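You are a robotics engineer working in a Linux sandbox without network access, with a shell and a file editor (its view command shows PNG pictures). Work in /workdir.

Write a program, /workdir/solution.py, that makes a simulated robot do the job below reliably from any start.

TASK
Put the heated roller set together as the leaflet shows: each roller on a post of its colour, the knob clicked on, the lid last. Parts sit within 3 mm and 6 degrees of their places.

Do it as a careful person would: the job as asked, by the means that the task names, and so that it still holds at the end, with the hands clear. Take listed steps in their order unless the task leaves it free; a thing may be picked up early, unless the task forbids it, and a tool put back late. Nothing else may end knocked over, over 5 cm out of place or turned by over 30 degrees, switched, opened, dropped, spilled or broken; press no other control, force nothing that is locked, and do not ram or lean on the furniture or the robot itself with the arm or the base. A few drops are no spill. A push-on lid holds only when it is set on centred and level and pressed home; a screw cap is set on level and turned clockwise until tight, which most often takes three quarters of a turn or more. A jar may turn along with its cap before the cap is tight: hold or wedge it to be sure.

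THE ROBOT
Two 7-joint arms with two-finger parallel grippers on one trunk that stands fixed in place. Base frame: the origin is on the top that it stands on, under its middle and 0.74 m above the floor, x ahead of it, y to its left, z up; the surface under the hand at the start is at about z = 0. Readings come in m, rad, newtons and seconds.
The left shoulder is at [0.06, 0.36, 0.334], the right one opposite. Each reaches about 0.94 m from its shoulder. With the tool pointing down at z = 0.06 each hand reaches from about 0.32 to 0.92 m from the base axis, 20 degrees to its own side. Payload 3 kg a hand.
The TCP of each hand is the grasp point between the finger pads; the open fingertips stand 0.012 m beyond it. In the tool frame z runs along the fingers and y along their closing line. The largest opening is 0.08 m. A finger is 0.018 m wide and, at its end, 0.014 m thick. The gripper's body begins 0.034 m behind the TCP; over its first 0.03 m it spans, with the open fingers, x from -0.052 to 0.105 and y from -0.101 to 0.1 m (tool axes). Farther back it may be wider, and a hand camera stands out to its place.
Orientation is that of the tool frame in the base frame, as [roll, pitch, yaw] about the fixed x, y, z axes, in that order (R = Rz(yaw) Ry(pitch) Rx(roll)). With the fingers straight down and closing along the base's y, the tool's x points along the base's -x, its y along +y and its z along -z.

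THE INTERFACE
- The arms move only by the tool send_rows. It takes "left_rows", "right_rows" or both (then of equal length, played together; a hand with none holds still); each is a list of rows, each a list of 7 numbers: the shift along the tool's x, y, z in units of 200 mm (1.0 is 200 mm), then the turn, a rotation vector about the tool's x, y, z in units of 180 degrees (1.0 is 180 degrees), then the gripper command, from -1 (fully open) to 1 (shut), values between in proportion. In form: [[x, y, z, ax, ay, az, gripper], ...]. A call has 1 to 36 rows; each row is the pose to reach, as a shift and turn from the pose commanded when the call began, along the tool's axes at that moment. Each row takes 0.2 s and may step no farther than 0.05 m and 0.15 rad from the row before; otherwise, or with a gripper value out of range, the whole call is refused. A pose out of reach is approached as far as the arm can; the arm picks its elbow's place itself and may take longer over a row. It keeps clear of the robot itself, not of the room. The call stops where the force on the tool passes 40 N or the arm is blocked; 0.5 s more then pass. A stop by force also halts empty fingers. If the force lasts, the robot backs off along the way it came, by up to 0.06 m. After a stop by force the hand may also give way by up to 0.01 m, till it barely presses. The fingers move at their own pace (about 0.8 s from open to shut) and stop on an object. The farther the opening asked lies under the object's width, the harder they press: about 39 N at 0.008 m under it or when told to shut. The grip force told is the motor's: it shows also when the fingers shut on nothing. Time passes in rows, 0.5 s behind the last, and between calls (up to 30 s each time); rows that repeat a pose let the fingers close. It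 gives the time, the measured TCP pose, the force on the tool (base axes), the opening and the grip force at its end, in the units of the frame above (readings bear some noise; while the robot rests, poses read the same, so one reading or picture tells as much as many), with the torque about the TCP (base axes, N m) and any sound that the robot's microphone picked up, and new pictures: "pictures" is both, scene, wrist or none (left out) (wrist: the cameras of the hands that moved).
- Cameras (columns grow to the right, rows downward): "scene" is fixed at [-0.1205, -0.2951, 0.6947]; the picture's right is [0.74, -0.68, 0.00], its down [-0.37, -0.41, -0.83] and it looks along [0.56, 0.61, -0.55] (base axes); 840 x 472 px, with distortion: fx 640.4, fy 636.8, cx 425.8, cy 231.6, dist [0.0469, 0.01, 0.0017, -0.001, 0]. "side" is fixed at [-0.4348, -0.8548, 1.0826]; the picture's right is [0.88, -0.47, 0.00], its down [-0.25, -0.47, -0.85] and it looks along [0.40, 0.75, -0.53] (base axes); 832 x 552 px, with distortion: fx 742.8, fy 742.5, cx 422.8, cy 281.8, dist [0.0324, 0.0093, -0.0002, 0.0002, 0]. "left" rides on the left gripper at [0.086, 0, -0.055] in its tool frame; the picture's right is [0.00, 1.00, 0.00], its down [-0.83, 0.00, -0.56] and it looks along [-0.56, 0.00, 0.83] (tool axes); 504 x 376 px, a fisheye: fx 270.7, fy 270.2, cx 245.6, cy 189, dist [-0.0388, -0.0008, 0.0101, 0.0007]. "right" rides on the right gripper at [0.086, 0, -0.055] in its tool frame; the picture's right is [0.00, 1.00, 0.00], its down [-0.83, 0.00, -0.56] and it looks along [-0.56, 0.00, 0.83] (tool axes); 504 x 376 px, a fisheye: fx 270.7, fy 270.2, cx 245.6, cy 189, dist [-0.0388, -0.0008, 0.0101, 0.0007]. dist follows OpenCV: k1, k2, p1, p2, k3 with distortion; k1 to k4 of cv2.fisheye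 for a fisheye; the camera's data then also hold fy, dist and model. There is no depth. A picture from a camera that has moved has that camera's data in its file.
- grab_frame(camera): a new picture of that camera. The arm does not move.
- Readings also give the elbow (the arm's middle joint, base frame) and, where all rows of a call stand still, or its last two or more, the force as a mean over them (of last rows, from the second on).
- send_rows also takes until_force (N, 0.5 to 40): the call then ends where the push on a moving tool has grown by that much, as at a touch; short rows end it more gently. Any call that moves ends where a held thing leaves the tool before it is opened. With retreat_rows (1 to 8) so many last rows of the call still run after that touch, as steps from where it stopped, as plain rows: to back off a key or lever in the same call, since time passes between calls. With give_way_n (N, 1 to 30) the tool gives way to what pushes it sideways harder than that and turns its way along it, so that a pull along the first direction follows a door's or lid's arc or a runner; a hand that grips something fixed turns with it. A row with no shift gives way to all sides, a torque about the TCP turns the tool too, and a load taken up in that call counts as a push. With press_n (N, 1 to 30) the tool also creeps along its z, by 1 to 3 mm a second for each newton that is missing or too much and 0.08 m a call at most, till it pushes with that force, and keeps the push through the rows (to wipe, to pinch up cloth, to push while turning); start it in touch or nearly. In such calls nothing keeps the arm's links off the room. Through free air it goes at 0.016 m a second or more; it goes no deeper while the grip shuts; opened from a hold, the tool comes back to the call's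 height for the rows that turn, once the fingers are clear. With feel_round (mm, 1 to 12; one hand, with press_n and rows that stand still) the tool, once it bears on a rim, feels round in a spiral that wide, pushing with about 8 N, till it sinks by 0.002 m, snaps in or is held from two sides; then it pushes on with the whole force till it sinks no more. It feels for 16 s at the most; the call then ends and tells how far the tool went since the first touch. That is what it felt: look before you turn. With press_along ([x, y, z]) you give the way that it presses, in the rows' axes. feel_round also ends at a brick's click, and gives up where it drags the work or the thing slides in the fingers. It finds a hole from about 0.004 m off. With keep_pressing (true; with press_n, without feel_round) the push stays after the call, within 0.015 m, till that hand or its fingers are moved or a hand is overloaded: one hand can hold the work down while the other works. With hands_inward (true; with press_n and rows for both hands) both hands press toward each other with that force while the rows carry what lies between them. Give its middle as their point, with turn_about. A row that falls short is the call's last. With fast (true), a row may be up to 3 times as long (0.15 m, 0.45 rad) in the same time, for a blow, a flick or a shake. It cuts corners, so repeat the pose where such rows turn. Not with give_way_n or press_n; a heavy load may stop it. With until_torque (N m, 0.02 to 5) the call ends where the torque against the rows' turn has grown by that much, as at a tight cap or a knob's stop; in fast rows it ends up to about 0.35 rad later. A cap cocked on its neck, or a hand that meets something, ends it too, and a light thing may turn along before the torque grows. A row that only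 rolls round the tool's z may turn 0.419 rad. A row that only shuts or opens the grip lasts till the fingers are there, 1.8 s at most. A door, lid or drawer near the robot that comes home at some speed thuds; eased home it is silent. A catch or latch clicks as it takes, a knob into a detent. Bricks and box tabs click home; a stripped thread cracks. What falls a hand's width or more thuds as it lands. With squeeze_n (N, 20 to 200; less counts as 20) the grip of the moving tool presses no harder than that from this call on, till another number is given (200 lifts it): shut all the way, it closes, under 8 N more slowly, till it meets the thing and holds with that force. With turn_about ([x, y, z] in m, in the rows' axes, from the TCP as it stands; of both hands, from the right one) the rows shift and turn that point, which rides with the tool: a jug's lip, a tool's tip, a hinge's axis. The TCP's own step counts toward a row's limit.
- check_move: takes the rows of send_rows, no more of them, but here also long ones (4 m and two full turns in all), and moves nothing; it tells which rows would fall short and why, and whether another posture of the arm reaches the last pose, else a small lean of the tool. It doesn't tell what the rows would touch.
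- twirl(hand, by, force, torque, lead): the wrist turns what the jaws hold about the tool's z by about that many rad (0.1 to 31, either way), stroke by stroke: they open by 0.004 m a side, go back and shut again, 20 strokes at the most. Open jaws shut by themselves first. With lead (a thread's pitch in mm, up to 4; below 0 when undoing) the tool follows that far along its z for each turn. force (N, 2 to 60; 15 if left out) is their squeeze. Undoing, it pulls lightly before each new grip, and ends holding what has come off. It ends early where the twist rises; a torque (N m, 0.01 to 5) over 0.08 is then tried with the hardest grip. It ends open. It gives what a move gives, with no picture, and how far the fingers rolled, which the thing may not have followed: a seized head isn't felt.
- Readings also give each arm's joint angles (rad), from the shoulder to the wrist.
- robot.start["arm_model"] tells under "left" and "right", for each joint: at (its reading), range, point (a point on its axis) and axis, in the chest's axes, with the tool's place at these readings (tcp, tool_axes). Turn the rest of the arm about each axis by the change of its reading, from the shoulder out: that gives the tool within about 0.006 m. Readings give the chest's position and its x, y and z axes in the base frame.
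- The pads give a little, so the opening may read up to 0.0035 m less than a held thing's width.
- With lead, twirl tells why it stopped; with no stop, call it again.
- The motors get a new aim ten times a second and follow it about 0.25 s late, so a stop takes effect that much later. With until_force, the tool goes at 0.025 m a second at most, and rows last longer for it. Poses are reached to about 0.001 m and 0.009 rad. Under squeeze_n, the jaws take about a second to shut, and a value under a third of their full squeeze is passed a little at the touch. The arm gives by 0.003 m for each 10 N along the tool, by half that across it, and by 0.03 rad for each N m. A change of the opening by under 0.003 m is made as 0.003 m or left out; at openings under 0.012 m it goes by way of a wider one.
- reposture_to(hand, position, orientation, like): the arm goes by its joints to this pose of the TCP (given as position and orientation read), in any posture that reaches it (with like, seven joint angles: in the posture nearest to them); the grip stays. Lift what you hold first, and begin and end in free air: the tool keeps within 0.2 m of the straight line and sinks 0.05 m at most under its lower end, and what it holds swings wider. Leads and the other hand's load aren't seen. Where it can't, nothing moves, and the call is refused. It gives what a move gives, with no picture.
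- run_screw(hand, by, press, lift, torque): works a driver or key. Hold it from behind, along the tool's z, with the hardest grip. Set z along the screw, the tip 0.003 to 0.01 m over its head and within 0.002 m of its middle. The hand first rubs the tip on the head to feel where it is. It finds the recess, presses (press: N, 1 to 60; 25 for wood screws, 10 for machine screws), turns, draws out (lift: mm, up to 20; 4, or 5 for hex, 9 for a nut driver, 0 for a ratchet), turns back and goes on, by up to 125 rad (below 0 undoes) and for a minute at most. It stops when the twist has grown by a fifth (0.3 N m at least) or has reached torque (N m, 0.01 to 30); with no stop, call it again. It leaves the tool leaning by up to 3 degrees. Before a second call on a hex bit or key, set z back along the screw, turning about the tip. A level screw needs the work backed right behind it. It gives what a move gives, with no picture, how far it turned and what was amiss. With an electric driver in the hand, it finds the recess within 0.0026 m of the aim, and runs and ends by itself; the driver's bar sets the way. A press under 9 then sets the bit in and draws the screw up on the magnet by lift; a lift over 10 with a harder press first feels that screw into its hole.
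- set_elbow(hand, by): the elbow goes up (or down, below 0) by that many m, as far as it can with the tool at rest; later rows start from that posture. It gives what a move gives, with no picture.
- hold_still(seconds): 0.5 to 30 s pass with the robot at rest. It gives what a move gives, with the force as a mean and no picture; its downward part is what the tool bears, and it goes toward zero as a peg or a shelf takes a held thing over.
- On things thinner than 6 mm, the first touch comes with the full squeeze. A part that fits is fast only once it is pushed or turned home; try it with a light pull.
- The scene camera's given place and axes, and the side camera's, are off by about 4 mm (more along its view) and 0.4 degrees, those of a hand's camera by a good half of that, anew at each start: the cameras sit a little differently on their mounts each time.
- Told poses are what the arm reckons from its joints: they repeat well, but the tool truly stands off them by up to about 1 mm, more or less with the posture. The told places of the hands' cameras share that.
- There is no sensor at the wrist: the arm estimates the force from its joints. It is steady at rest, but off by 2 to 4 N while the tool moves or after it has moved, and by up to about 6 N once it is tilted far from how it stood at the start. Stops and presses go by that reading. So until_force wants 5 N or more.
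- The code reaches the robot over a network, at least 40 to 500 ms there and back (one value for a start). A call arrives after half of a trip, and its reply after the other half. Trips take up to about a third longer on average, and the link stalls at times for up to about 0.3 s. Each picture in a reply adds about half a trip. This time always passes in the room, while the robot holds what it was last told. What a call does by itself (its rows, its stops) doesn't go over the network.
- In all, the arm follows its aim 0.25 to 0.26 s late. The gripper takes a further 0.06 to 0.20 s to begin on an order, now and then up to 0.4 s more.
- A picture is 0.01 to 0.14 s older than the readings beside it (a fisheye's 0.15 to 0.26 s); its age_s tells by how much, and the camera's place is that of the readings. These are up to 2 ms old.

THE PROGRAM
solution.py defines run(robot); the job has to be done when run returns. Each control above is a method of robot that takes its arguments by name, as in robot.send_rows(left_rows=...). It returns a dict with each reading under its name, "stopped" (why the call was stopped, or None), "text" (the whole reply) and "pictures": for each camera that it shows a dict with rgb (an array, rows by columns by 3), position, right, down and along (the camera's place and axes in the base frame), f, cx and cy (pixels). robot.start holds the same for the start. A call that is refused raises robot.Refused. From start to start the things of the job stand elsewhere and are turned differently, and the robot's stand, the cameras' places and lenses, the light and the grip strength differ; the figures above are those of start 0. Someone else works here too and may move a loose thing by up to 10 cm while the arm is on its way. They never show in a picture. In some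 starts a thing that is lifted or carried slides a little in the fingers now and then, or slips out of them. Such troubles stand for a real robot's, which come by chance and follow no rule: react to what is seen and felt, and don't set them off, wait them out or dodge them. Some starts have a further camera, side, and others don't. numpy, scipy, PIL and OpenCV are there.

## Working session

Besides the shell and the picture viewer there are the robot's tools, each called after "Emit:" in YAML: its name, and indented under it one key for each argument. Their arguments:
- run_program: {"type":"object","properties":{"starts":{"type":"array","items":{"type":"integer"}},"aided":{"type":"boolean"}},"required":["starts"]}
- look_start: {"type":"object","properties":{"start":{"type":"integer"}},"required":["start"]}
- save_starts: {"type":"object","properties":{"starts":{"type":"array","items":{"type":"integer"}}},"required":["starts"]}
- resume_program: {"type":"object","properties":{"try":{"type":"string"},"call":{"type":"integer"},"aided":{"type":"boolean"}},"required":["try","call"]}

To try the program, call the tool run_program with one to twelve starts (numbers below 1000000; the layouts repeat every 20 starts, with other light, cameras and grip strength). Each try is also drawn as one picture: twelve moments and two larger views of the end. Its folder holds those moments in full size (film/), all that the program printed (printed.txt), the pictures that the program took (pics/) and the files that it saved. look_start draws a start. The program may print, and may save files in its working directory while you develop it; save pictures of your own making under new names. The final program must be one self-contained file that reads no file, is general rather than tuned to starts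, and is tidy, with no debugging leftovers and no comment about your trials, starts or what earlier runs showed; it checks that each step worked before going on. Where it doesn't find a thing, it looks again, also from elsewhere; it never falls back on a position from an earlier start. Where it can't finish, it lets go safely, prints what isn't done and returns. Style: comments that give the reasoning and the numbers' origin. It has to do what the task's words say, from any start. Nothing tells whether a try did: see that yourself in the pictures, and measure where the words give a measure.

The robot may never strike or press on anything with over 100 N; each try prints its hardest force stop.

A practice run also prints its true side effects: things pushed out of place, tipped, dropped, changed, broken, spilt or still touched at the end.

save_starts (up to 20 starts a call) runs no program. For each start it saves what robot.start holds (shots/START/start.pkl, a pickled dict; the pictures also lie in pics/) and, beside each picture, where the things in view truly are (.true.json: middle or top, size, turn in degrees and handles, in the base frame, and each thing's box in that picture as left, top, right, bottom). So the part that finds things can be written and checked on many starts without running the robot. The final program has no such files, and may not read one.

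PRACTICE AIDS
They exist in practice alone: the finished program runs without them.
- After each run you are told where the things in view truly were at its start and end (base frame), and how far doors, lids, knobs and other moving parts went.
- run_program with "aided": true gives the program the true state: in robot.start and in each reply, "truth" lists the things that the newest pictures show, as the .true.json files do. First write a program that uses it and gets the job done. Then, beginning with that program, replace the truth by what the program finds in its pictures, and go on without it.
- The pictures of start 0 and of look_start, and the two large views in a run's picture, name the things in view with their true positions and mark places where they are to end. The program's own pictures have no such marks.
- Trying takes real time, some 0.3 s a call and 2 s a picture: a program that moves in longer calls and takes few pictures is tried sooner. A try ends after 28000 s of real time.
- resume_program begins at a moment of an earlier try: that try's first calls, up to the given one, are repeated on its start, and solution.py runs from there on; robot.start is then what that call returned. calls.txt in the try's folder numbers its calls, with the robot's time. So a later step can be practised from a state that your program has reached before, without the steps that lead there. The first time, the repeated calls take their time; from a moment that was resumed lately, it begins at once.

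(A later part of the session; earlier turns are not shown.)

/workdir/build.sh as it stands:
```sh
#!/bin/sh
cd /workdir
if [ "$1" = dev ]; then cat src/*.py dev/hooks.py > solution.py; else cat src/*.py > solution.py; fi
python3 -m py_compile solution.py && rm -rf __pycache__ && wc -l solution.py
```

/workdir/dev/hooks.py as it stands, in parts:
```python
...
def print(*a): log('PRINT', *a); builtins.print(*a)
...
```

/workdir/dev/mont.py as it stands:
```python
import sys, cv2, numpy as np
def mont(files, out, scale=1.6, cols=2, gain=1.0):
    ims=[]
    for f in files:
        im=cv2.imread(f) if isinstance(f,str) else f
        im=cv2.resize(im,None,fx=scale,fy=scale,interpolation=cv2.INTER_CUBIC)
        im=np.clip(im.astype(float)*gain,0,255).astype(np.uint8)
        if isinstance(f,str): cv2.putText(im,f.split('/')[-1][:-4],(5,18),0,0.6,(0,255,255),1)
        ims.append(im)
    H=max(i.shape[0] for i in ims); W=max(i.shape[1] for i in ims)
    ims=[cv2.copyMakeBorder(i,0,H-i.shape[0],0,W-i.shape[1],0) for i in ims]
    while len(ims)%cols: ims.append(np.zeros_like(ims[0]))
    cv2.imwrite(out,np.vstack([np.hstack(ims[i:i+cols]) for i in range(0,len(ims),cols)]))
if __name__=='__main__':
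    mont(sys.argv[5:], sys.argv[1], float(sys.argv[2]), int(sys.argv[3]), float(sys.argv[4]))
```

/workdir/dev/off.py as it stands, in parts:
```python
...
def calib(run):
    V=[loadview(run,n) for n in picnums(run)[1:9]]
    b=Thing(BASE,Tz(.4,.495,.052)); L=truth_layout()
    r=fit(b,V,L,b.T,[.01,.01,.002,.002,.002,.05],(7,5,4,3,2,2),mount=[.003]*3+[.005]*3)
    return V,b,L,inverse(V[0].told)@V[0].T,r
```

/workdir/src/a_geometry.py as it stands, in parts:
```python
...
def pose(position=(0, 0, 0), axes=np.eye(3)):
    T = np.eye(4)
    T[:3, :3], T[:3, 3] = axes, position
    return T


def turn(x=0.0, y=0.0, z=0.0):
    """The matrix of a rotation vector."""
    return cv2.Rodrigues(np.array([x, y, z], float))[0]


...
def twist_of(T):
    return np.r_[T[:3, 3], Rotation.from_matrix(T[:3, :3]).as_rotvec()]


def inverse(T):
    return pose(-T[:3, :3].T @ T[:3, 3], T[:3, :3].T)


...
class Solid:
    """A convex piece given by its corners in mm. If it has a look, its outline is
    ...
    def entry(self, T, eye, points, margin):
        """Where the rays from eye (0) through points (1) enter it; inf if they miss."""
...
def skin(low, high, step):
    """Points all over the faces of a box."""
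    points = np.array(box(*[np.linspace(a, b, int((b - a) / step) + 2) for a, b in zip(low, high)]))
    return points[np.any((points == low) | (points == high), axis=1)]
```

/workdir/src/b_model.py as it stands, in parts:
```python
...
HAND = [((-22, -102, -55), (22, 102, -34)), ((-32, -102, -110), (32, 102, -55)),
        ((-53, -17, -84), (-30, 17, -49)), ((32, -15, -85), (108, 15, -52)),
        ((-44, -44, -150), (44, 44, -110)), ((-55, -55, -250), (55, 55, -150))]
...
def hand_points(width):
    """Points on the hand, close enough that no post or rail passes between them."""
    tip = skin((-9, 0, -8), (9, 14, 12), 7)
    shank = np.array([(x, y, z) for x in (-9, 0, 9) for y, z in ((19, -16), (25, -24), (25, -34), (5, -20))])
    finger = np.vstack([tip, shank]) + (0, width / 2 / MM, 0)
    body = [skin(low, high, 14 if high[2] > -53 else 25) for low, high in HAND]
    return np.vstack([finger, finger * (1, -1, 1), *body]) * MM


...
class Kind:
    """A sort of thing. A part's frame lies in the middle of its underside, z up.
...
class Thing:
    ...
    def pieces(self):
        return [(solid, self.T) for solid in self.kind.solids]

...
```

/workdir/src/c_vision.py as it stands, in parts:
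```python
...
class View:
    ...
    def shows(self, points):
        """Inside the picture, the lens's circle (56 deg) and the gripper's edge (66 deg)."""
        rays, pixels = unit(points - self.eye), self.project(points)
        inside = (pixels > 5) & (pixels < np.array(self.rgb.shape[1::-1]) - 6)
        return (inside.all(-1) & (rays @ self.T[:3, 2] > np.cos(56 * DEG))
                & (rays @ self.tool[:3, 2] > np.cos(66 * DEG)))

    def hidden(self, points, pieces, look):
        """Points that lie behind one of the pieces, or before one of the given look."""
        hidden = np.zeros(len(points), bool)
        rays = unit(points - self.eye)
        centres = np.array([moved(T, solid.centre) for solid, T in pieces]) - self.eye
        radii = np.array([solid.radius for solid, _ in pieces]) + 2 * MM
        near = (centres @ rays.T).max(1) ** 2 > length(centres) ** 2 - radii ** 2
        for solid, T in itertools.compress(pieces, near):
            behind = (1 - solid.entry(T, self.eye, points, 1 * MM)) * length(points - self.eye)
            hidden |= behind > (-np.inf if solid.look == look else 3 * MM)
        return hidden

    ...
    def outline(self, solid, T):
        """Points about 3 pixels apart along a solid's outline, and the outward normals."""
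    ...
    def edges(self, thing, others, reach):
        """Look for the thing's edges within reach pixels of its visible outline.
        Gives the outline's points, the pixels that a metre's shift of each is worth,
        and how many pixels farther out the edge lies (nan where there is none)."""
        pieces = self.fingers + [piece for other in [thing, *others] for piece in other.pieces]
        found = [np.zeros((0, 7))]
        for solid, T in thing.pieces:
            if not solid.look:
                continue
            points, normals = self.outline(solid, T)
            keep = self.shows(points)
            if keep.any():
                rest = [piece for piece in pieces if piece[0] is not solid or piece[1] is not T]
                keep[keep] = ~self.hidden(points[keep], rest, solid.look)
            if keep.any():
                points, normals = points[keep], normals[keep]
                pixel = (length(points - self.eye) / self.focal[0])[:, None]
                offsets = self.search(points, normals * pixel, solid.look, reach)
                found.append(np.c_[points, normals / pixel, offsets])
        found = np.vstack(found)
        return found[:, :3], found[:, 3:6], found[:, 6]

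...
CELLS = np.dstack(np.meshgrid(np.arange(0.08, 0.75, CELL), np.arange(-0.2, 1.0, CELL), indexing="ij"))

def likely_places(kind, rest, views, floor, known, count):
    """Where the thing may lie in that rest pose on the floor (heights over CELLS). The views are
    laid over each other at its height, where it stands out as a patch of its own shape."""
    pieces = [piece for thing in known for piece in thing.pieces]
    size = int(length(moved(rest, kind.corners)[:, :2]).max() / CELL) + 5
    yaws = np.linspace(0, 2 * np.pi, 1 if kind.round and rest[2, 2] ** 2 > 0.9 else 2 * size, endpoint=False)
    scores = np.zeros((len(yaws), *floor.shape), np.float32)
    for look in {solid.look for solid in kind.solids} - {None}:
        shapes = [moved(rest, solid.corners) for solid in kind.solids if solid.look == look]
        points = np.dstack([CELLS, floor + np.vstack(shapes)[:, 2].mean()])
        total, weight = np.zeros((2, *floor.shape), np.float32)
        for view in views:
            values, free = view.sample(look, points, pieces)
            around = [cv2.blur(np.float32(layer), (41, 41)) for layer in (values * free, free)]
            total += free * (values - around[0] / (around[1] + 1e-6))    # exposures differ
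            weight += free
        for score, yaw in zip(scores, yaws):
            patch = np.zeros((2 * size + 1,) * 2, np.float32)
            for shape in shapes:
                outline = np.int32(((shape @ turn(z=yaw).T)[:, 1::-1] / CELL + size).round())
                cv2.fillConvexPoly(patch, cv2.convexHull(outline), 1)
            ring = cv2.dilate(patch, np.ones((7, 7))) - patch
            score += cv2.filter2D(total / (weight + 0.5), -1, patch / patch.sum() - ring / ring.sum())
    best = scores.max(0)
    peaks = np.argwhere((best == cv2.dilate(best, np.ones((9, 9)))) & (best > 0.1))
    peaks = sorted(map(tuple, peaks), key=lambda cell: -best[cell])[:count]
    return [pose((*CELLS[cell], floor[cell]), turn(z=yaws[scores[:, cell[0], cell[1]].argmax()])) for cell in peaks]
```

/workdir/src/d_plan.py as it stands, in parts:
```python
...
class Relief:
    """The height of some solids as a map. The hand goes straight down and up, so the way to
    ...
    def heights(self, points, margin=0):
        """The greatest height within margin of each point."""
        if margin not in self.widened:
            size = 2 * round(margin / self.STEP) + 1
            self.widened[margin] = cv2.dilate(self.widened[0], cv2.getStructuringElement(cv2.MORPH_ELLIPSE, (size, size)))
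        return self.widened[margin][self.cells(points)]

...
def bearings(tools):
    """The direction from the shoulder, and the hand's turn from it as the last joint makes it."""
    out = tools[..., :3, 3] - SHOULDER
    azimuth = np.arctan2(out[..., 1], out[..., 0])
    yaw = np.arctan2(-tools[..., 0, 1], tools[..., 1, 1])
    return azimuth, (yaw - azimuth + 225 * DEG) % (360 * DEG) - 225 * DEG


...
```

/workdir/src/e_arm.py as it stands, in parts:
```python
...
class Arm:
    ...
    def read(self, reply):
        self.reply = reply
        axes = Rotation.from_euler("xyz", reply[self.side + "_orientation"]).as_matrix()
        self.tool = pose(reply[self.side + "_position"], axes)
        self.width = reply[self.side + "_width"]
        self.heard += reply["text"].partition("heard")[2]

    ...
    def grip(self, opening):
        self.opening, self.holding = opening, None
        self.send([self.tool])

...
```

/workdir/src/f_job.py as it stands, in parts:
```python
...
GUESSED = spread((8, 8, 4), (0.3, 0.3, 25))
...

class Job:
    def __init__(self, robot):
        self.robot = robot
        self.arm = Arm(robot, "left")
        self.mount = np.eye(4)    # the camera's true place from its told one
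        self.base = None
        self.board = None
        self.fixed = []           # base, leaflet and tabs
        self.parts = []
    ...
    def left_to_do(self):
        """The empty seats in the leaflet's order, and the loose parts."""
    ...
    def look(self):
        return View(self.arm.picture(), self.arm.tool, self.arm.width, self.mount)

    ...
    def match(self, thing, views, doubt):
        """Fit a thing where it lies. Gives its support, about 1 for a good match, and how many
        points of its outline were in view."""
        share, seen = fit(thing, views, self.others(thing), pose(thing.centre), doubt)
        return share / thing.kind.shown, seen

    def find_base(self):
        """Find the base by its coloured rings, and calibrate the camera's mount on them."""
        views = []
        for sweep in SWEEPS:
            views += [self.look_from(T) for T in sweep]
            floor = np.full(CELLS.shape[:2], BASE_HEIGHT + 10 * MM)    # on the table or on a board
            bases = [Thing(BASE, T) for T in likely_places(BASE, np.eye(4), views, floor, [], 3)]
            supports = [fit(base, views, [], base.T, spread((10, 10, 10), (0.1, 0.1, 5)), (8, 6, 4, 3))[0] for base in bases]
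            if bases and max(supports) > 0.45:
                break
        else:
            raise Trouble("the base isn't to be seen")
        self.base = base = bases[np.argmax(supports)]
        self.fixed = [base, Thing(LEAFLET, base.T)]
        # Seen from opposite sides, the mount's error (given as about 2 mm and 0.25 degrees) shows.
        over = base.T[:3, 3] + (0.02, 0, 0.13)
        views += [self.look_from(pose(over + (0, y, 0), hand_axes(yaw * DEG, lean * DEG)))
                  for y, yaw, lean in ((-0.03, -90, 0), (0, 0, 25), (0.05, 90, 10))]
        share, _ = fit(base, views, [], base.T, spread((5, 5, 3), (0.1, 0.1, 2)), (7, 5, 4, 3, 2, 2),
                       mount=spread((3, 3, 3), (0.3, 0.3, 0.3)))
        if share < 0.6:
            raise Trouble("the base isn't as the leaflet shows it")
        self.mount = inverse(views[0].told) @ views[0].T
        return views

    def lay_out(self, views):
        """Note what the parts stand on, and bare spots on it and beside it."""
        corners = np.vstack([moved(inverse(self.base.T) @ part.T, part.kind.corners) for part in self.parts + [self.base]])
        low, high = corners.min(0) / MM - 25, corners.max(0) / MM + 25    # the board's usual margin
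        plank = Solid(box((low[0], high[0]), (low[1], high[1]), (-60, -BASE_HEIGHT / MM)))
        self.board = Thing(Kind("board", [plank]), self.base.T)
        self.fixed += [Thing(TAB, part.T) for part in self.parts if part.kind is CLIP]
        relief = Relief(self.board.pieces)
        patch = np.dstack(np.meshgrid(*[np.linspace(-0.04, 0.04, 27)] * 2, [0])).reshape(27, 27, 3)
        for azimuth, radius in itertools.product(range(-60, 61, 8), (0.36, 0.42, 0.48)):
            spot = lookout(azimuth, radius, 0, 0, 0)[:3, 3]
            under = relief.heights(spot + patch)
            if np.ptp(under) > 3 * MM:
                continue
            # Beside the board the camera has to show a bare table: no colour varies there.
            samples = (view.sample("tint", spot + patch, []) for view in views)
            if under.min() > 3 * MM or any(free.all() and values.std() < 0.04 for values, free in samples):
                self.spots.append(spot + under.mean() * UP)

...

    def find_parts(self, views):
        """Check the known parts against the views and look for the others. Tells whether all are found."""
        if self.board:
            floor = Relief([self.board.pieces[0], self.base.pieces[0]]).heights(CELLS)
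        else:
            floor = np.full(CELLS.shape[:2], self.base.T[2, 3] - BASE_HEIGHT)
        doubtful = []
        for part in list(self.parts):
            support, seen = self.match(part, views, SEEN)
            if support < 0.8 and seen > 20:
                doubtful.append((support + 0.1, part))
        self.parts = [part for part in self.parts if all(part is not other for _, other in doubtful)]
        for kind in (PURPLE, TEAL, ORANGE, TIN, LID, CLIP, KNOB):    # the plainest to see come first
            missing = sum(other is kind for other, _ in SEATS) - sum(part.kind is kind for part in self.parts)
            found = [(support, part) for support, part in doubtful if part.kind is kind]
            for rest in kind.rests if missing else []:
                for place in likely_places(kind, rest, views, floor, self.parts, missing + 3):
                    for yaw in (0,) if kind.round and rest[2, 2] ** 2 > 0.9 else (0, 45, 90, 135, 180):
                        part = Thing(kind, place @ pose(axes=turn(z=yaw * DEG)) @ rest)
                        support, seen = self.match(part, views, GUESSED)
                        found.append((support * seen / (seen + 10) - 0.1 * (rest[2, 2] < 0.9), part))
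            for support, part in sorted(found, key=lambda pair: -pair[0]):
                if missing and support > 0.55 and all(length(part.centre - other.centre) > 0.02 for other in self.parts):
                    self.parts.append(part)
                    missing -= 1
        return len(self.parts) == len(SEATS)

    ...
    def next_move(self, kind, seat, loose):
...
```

```bash
cd /workdir; wc -l src/*; python3 - <<'EOF'
exec(open('/workdir/dev/off.py').read())
class R: start={'left_orientation':[3.14,0,3.14],'left_position':[.4,.4,.3],'left_width':.08,'text':''}
V,b,L,M,r=calib('013_start29')
job=Job(R); job.base=b; job.fixed=[b,Thing(LEAFLET,b.T)]
floor = np.full(CELLS.shape[:2], .012)
for K in (PURPLE,TEAL):
  for p in likely_places(K,K.rests[0],V[:7],floor,[],7):
    t=Thing(K,p); print(p[:3,3]*1000,job.match(t,V[:7],GUESSED),t.T[:3,3]*1000)
EOF
```

```text
  130 src/a_geometry.py
  146 src/b_model.py
  205 src/c_vision.py
  167 src/d_plan.py
   84 src/e_arm.py
  392 src/f_job.py
 1124 total
[467. 541.  12.] (np.float64(0.0), 0) [467. 541.  12.]
[467. 592.  12.] (np.float64(0.7017543859649122), 3) [466.89 589.64  12.  ]
[467. 493.  12.] (np.float64(0.0), 0) [467. 493.  12.]
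[467. 445.  12.] (np.float64(0.0), 1) [467. 445.  12.]
[440. 322.  12.] (np.float64(1.0526315789473684), 70) [441.88 319.35  12.  ]
[299. 250.  12.] (np.float64(1.0526315789473684), 38) [297.74 250.76  12.  ]
[227. 181.  12.] (np.float64(1.0526315789473684), 22) [225.99 181.61  12.  ]
[425. 445.  12.] (np.float64(0.5263157894736842), 2) [426.43 445.86  12.  ]
[425. 592.  12.] (np.float64(1.0526315789473684), 1) [425.61 591.88  12.  ]
[425. 493.  12.] (np.float64(1.0526315789473684), 1) [422.88 491.44  12.  ]
[422. 541.  12.] (np.float64(0.0), 0) [422. 541.  12.]
[371. 250.  12.] (np.float64(0.9533267130089375), 53) [369.78 249.72  12.  ]
[440. 247.  12.] (np.float64(0.8070175438596492), 60) [441.73 250.4   12.  ]
[299. 181.  12.] (np.float64(0.8070175438596492), 30) [297.83 181.63  12.  ]
```

```bash
cd /workdir; python3 - <<'EOF'
p='/workdir/src/c_vision.py'; s=open(p).read()
s=s.replace('''    def hidden(self, points, pieces, look):
        """Points that lie behind one of the pieces, or before one of the given look."""
        hidden = np.zeros(len(points), bool)
''','''    def hidden(self, points, pieces, look, margin):
        """Points that lie behind one of the pieces, or before one of the given look."""
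        hidden = np.zeros(len(points), bool)
        if not pieces or not len(points):
            return hidden
''').replace("solid.entry(T, self.eye, points, 1 * MM)) * length","solid.entry(T, self.eye, points, margin)) * length")
s=s.replace('''        pieces = self.fingers + [piece for other in [thing, *others] for piece in other.pieces]
        found = [np.zeros((0, 7))]
        for solid, T in thing.pieces:
            if not solid.look:
                continue
            points, normals = self.outline(solid, T)
            keep = self.shows(points)
            if keep.any():
                rest = [piece for piece in pieces if piece[0] is not solid or piece[1] is not T]
                keep[keep] = ~self.hidden(points[keep], rest, solid.look)
''','''        pieces = self.fingers + [piece for other in others for piece in other.pieces]
        found = [np.zeros((0, 7))]
        for solid, T in thing.pieces:
            if not solid.look:
                continue
            points, normals = self.outline(solid, T)
            keep = self.shows(points)
            own = [piece for piece in thing.pieces if piece[0] is not solid]
            keep[keep] = ~self.hidden(points[keep], own, solid.look, 0.1 * MM)
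            keep[keep] = ~self.hidden(points[keep], pieces, solid.look, 1 * MM)
''')
s=s.replace("def likely_places(kind, rest, views, floor, known, count):","def likely_places(kind, rest, views, floor, known, count):").replace('''    pieces = [piece for thing in known for piece in thing.pieces]
    size''','''    pieces = [piece for thing in known for piece in thing.pieces if piece[0].look]
    size''')
open(p,'w').write(s)
p='/workdir/src/f_job.py'; s=open(p).read()
s=s.replace('''        if self.board:
            floor = Relief([self.board.pieces[0], self.base.pieces[0]]).heights(CELLS)
        else:
            floor = np.full(CELLS.shape[:2], self.base.T[2, 3] - BASE_HEIGHT)
''','''        floor = Relief([self.board.pieces[0], self.base.pieces[0]]).heights(CELLS)
''')
s=s.replace('''            for rest in kind.rests if missing else []:
                for place in likely_places(kind, rest, views, floor, self.parts, missing + 3):
                    for yaw in (0,) if kind.round and rest[2, 2] ** 2 > 0.9 else (0, 45, 90, 135, 180):
                        part = Thing(kind, place @ pose(axes=turn(z=yaw * DEG)) @ rest)
                        support, seen = self.match(part, views, GUESSED)
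                        found.append((support * seen / (seen + 10) - 0.1 * (rest[2, 2] < 0.9), part))
''','''            for T in self.guesses(kind, views, floor, missing + 3) if missing else []:
                part = Thing(kind, T)
                support, seen = self.match(part, views, GUESSED)
                found.append((support * seen / (seen + 10) - 0.1 * (T[2, 2] < 0.9), part))
''')
s=s.replace('''    def find_parts(self, views):''','''    def guesses(self, kind, views, floor, count):
        yield from (self.base.T @ seat for other, seat in self.left_to_do()[0] if other is kind)
        for rest in kind.rests:
            for place in likely_places(kind, rest, views, floor, self.fixed + self.parts, count):
                for yaw in (0,) if kind.round and rest[2, 2] ** 2 > 0.9 else (0, 45, 90, 135, 180):
                    yield place @ pose(axes=turn(z=yaw * DEG)) @ rest

    def find_parts(self, views):''')
s=s.replace('''        low, high = corners.min(0) / MM - 25, corners.max(0) / MM + 25    # the board's usual margin
        plank = Solid(box((low[0], high[0]), (low[1], high[1]), (-60, -BASE_HEIGHT / MM)))
        self.board = Thing(Kind("board", [plank]), self.base.T)
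''','''        self.board = board_under(self.base, corners.min(0) / MM - 25, corners.max(0) / MM + 25)    # its margin
''')
s=s.replace('''        self.fixed = [base, Thing(LEAFLET, base.T)]
''','''        self.fixed = [base]
''').replace('''        self.mount = inverse(views[0].told) @ views[0].T
''','''        self.mount = inverse(views[0].told) @ views[0].T
        self.fixed.append(Thing(LEAFLET, base.T))
        self.board = board_under(base, (-900, -900), (900, 900))    # until the parts show its size
''')
s=s.replace('''class Job:''','''def board_under(base, low, high):
    plank = Solid(box((low[0], high[0]), (low[1], high[1]), (-60, -BASE_HEIGHT / MM)))
    return Thing(Kind("board", [plank]), base.T)


class Job:''')
open(p,'w').write(s)
EOF
cat > dev/t_plan.py <<'EOF'
exec(open('/workdir/dev/off.py').read())
class R: start={'left_orientation':[3.14,0,3.14],'left_position':[.4,.4,.3],'left_width':.08,'text':''}
V,b,L,M,r=calib('013_start29')
job=Job(R); job.base=b; job.fixed=[b,Thing(LEAFLET,b.T)]; job.board=board_under(b, (-900, -900), (900, 900))
import cProfile,pstats
pr=cProfile.Profile(); pr.enable()
t=time.time(); print(job.find_parts(V[:7]),time.time()-t)
pr.disable(); pstats.Stats(pr).sort_stats('cumtime').print_stats(12)
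for p in job.parts: print(p.kind.name,p.centre*1000,twist_of(p.T)[3:]/DEG)
job.lay_out(V); print(len(job.spots))
job.in_reach=lambda m:True
def lean(T): return 'yaw %.0f lean %.0f' % (sum(bearings(T)) / DEG, np.arctan2(T[2, 0], -T[2, 2]) / DEG)
job.clicked=True
while True:
    seats,loose=job.left_to_do()
    if not seats: break
    t=time.time(); m=job.next_move(*seats[0],loose)
    print(m.part.kind.name,m.part.centre*1000,lean(m.part.T@m.grip),'->',m.place[:3,3]*1000,lean(m.place@m.grip),m.final,'%.1f'%m.cost,m.width,m.grip[:3,3]*1000,'%.1fs'%(time.time()-t))
    m.part.T=m.place
EOF
python3 dev/t_plan.py
```

```text
True 32.9319543838501
         23557259 function calls in 32.932 seconds

   Ordered by: cumulative time
   List reduced from 204 to 12 due to restriction <12>

   ncalls  tottime  percall  cumtime  percall filename:lineno(function)
        1    0.005    0.005   32.932   32.932 solution.py:883(find_parts)
      355    0.002    0.000   25.659    0.072 solution.py:819(match)
      355    0.260    0.001   25.653    0.072 solution.py:425(fit)
     9940    0.593    0.000   23.530    0.002 solution.py:381(edges)
    59136    1.441    0.000   10.240    0.000 solution.py:342(hidden)
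      362    0.003    0.000    7.014    0.019 solution.py:876(guesses)
    36561    1.055    0.000    6.936    0.000 solution.py:367(outline)
       16    0.092    0.006    5.948    0.372 solution.py:457(likely_places)
    69081    1.102    0.000    5.575    0.000 solution.py:329(project)
    87573    1.527    0.000    4.693    0.000 solution.py:87(entry)
      133    0.036    0.000    4.555    0.034 solution.py:356(sample)
   471168    0.367    0.000    4.423    0.000 solution.py:59(length)


purple roller [441.85 319.61  43.47] [ 0.02 -0.13 -4.85]
purple roller [298.06 250.58  43.16] [ 0.03 -0.02  4.19]
purple roller [226.07 181.7   42.01] [-0.04  0.03 -4.27]
purple roller [441.91 181.66  43.2 ] [-0.06 -0.07  7.5 ]
teal roller [441.8  250.49  43.78] [-0.01 -0.08 -1.94]
teal roller [225.96 319.75  42.68] [ 0.    0.05 -9.79]
teal roller [297.94 181.69  42.39] [-0.02 -0.01 -0.69]
teal roller [369.85 250.56  43.51] [-0.07 -0.03 -5.13]
orange roller [369.9  319.49  43.04] [-0.04 -0.09 -4.83]
orange roller [297.93 319.73  42.06] [-0.09 -0.04 -2.43]
orange roller [226.17 250.73  42.57] [-0.03  0.03  7.57]
orange roller [370.02 181.77  42.22] [-0.02 -0.08  1.06]
tin [220.34 679.83  25.12] [-0.01  0.04  2.43]
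lid [385.86 726.23  58.61] [0.04 0.02 0.72]
clip [240.99 409.4   34.31] [ 0.1   0.04 90.77]
clip [240.6  590.23  34.79] [ -0.03   0.05 -90.27]
clip [241.03 529.81  34.27] [ 0.05  0.   91.41]
clip [240.17 469.69  34.55] [ -0.08   0.04 -86.36]
knob [221.25 764.47  21.27] [0.01 0.01 3.21]
35
purple roller [441.85 319.61  43.47] yaw -20 lean -0 -> [465.87 587.55  52.47] yaw 45 lean -0 True 0.1 0.0354 [ 0.  0. 57.] 1.6s
purple roller [441.91 181.66  43.2 ] yaw -37 lean -0 -> [465.83 540.55  52.52] yaw 45 lean -0 True 1.1 0.0354 [ 0.  0. 57.] 1.0s
purple roller [298.06 250.58  43.16] yaw -41 lean 20 -> [465.78 493.55  52.57] yaw -60 lean 20 True 2.7 0.0354 [ 0.97 -0.97 56.76] 0.6s
purple roller [226.07 181.7   42.01] yaw -64 lean 25 -> [465.74 446.55  52.61] yaw -60 lean 25 True 3.3 0.0354 [ 0.85 -1.46 56.63] 0.3s
teal roller [441.8  250.49  43.78] yaw -32 lean -0 -> [422.87 587.6   52.42] yaw 30 lean -0 True 0.0 0.0294 [ 0.  0. 57.] 1.4s
teal roller [369.85 250.56  43.51] yaw -35 lean 5 -> [422.83 540.6   52.47] yaw 45 lean 5 True 3.2 0.0294 [ 0.3  -0.17 56.98] 0.8s
teal roller [297.94 181.69  42.39] yaw -46 lean 5 -> [422.78 493.6   52.51] yaw 45 lean 5 True 4.8 0.0294 [ 0.25 -0.25 56.98] 0.5s
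teal roller [225.96 319.75  42.68] yaw -10 lean 35 -> [405.28  26.56   0.  ] yaw -60 lean 35 False 19.6 0.0294 [ 4.59  0.   59.55] 1.8s
teal roller [405.28  26.56  31.  ] yaw -60 lean 0 -> [422.74 446.6   52.56] yaw -45 lean -0 True 3.2 0.0294 [ 0.  0. 57.] 0.4s
orange roller [370.02 181.77  42.22] yaw -44 lean -0 -> [384.87 587.63  52.37] yaw 15 lean -0 True 0.0 0.024 [ 0.  0. 57.] 1.3s
orange roller [369.9  319.49  43.04] yaw -20 lean 10 -> [384.83 540.63  52.42] yaw 15 lean 10 True 1.3 0.024 [ 0.67 -0.18 56.94] 0.8s
orange roller [297.93 319.73  42.06] yaw -17 lean 25 -> [384.78 493.63  52.47] yaw -0 lean 25 True 3.0 0.024 [ 1.63 -0.44 56.63] 0.4s
orange roller [226.17 250.73  42.57] yaw -37 lean 35 -> [384.74 446.63  52.52] yaw -0 lean 35 True 4.9 0.024 [ 1.62 -1.62 56.28] 0.2s
clip [240.6  590.23  34.79] yaw 90 lean 15 -> [470.19 399.25  52.67] yaw -0 lean 15 True 4.5 0.019 [-2.07  0.   49.73] 0.4s
clip [241.03 529.81  34.27] yaw 91 lean 30 -> [398.29 236.87  12.75] yaw -30 lean 30 False 14.8 0.019 [ 2.    0.   45.46] 5.9s
clip [398.29 236.87  35.5 ] yaw -30 lean 0 -> [440.19 399.28  52.63] yaw -0 lean -0 True 1.5 0.019 [ 0.  0. 50.] 0.4s
clip [240.17 469.69  34.55] yaw 94 lean 40 -> [398.29 236.87  12.75] yaw -30 lean 40 False 19.1 0.019 [-2.57  0.   45.06] 3.6s
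clip [398.29 236.87  35.5 ] yaw -30 lean 0 -> [410.19 399.31  52.6 ] yaw -0 lean -0 True 1.5 0.019 [ 0.  0. 50.] 0.2s
clip [240.99 409.4   34.31] yaw 91 lean 60 -> [398.29 236.87  12.75] yaw -30 lean 60 False 27.9 0.019 [ 6.93  0.   46.  ] 2.4s
clip [398.29 236.87  35.5 ] yaw -30 lean 5 -> [380.19 399.34  52.56] yaw -0 lean 5 True 1.1 0.019 [ 0.35  0.   45.98] 0.1s
knob [221.25 764.47  21.27] yaw 3 lean -5 -> [328.86 574.69  52.32] yaw -15 lean -5 True 2.1 0.026000000000000002 [-0.7   0.   20.97] 0.4s
tin [220.34 679.83  25.12] yaw 2 lean -10 -> [328.71 424.39  52.47] yaw -180 lean -10 True 8.9 0.052000000000000005 [-1.39  0.   28.88] 0.1s
lid [385.86 726.23  58.61] yaw 1 lean 0 -> [424.58 494.59  52.52] yaw 90 lean 0 True 0.8 0.016 [ 0.  0. 89.] 0.1s
```

```bash
cd /workdir; python3 - <<'EOF'
p='/workdir/src/b_model.py'; s=open(p).read()
s=s.replace("body = [skin(low, high, 14 if high[2] > -53 else 25) for low, high in HAND]","body = [skin(np.subtract(low, 3), np.add(high, 3), 14 if high[2] > -53 else 25) for low, high in HAND]")
s=s.replace('''"""Points on the hand, close enough that no post or rail passes between them."""''','''"""Points on the hand, close enough that no post or rail passes between them.
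    The body is only known roughly, so it gets 3 mm more."""''')
open(p,'w').write(s)
EOF
python3 dev/t_plan.py | tail -12; ./build.sh dev
```

```text
teal roller [297.94 181.69  42.39] yaw -46 lean 5 -> [422.78 493.6   52.51] yaw 45 lean 5 True 4.8 0.0294 [ 0.25 -0.25 56.98] 0.4s
teal roller [225.96 319.75  42.68] yaw -40 lean 40 -> [405.28  26.56   0.  ] yaw -60 lean 40 False 20.0 0.0294 [ 4.45 -2.57 59.13] 1.6s
teal roller [405.28  26.56  31.  ] yaw -60 lean 0 -> [422.74 446.6   52.56] yaw -45 lean -0 True 3.2 0.0294 [ 0.  0. 57.] 0.4s
orange roller [370.02 181.77  42.22] yaw -44 lean -0 -> [384.87 587.63  52.37] yaw 15 lean -0 True 0.0 0.024 [ 0.  0. 57.] 1.2s
orange roller [369.9  319.49  43.04] yaw -20 lean 10 -> [384.83 540.63  52.42] yaw 15 lean 10 True 1.3 0.024 [ 0.67 -0.18 56.94] 0.7s
orange roller [297.93 319.73  42.06] yaw -17 lean 25 -> [384.78 493.63  52.47] yaw -0 lean 25 True 3.0 0.024 [ 1.63 -0.44 56.63] 0.4s
orange roller [226.17 250.73  42.57] yaw -37 lean 30 -> [384.74 446.63  52.52] yaw -0 lean 30 True 5.4 0.024 [ 1.41 -1.41 56.46] 0.2s
clip [240.6  590.23  34.79] yaw 90 lean 15 -> [470.19 399.25  52.67] yaw -0 lean 15 True 4.5 0.019 [-2.07  0.   49.73] 0.4s
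clip [241.03 529.81  34.27] yaw 91 lean 30 -> [398.29 236.87  12.75] yaw -30 lean 30 False 14.8 0.019 [ 2.    0.   45.46] 5.7s
clip [398.29 236.87  35.5 ] yaw -30 lean 0 -> [440.19 399.28  52.63] yaw -0 lean -0 True 1.5 0.019 [ 0.  0. 50.] 0.4s
clip [240.17 469.69  34.55] yaw 94 lean 40 -> [398.29 236.87  12.75] yaw -30 lean 40 False 19.1 0.019 [-2.57  0.   45.06] 3.5s
clip [398.29 236.87  35.5 ] yaw -30 lean 0 -> [410.19 399.31  52.6 ] yaw -0 lean -0 True 1.5 0.019 [ 0.  0. 50.] 0.2s
1193 solution.pyTraceback (most recent call last):
  File "/workdir/dev/t_plan.py", line 17, in <module>
    t=time.time(); m=job.next_move(*seats[0],loose)
                     ~~~~~~~~~~~~~^^^^^^^^^^^^^^^^^
  File "solution.py", line 1094, in next_move
Trouble: no clip can be gripped
```

Emit:
run_program:
  starts: [31]

```text
start 31: the program ran to its end; ended at 942 s after 517 calls; force stops 0; side effects: none; picture: runs/014_start31/film.png
truly, at the start (base frame, m): large heated roller middle [0.225, 0.182, 0.043], turned -90.0 degrees; large heated roller middle [0.297, 0.251, 0.043], turned -90.0 degrees; large heated roller middle [0.441, 0.32, 0.043], turned -90.0 degrees; large heated roller middle [0.441, 0.182, 0.043], turned -90.0 degrees; medium heated roller middle [0.225, 0.32, 0.043], turned -90.0 degrees; medium heated roller middle [0.297, 0.182, 0.043], turned -90.0 degrees; medium heated roller middle [0.369, 0.251, 0.043], turned -90.0 degrees; medium heated roller middle [0.441, 0.251, 0.043], turned -90.0 degrees; small heated roller middle [0.225, 0.251, 0.043], turned -90.0 degrees; small heated roller middle [0.297, 0.32, 0.043], turned -90.0 degrees; small heated roller middle [0.369, 0.32, 0.043], turned -90.0 degrees; small heated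 roller middle [0.369, 0.182, 0.043], turned -90.0 degrees; claw clip middle [0.24, 0.59, 0.035], turned -90.0 degrees; claw clip middle [0.24, 0.53, 0.035], turned -90.0 degrees; claw clip middle [0.24, 0.47, 0.035], turned -90.0 degrees; claw clip middle [0.24, 0.41, 0.035], turned -90.0 degrees
truly, at the end (base frame, m): large heated roller middle [0.466, 0.448, 0.083], turned -95.0 degrees; large heated roller middle [0.466, 0.494, 0.083], turned -106.0 degrees; large heated roller middle [0.466, 0.588, 0.083], turned -26.0 degrees; large heated roller middle [0.466, 0.541, 0.083], turned 0.0 degrees; medium heated roller middle [0.423, 0.448, 0.083], turned -3.0 degrees; medium heated roller middle [0.422, 0.494, 0.083], turned -90.0 degrees; medium heated roller middle [0.423, 0.541, 0.083], turned -8.0 degrees; medium heated roller middle [0.422, 0.588, 0.083], turned -29.0 degrees; small heated roller middle [0.385, 0.448, 0.083], turned -43.0 degrees; small heated roller middle [0.385, 0.494, 0.083], turned -63.0 degrees; small heated roller middle [0.384, 0.541, 0.083], turned -57.0 degrees; small heated roller middle [0.384, 0.588, 0.083], turned -29.0 degrees; claw clip middle [0.469, 0.4, 0.075], turned -180.0 degrees; claw clip middle [0.44, 0.401, 0.075], turned 180.0 degrees; claw clip middle [0.41, 0.401, 0.075], turned 180.0 degrees; claw clip middle [0.38, 0.401, 0.075], turned 180.0 degrees
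Looking again: no teal roller can be gripped
The set is together.
```

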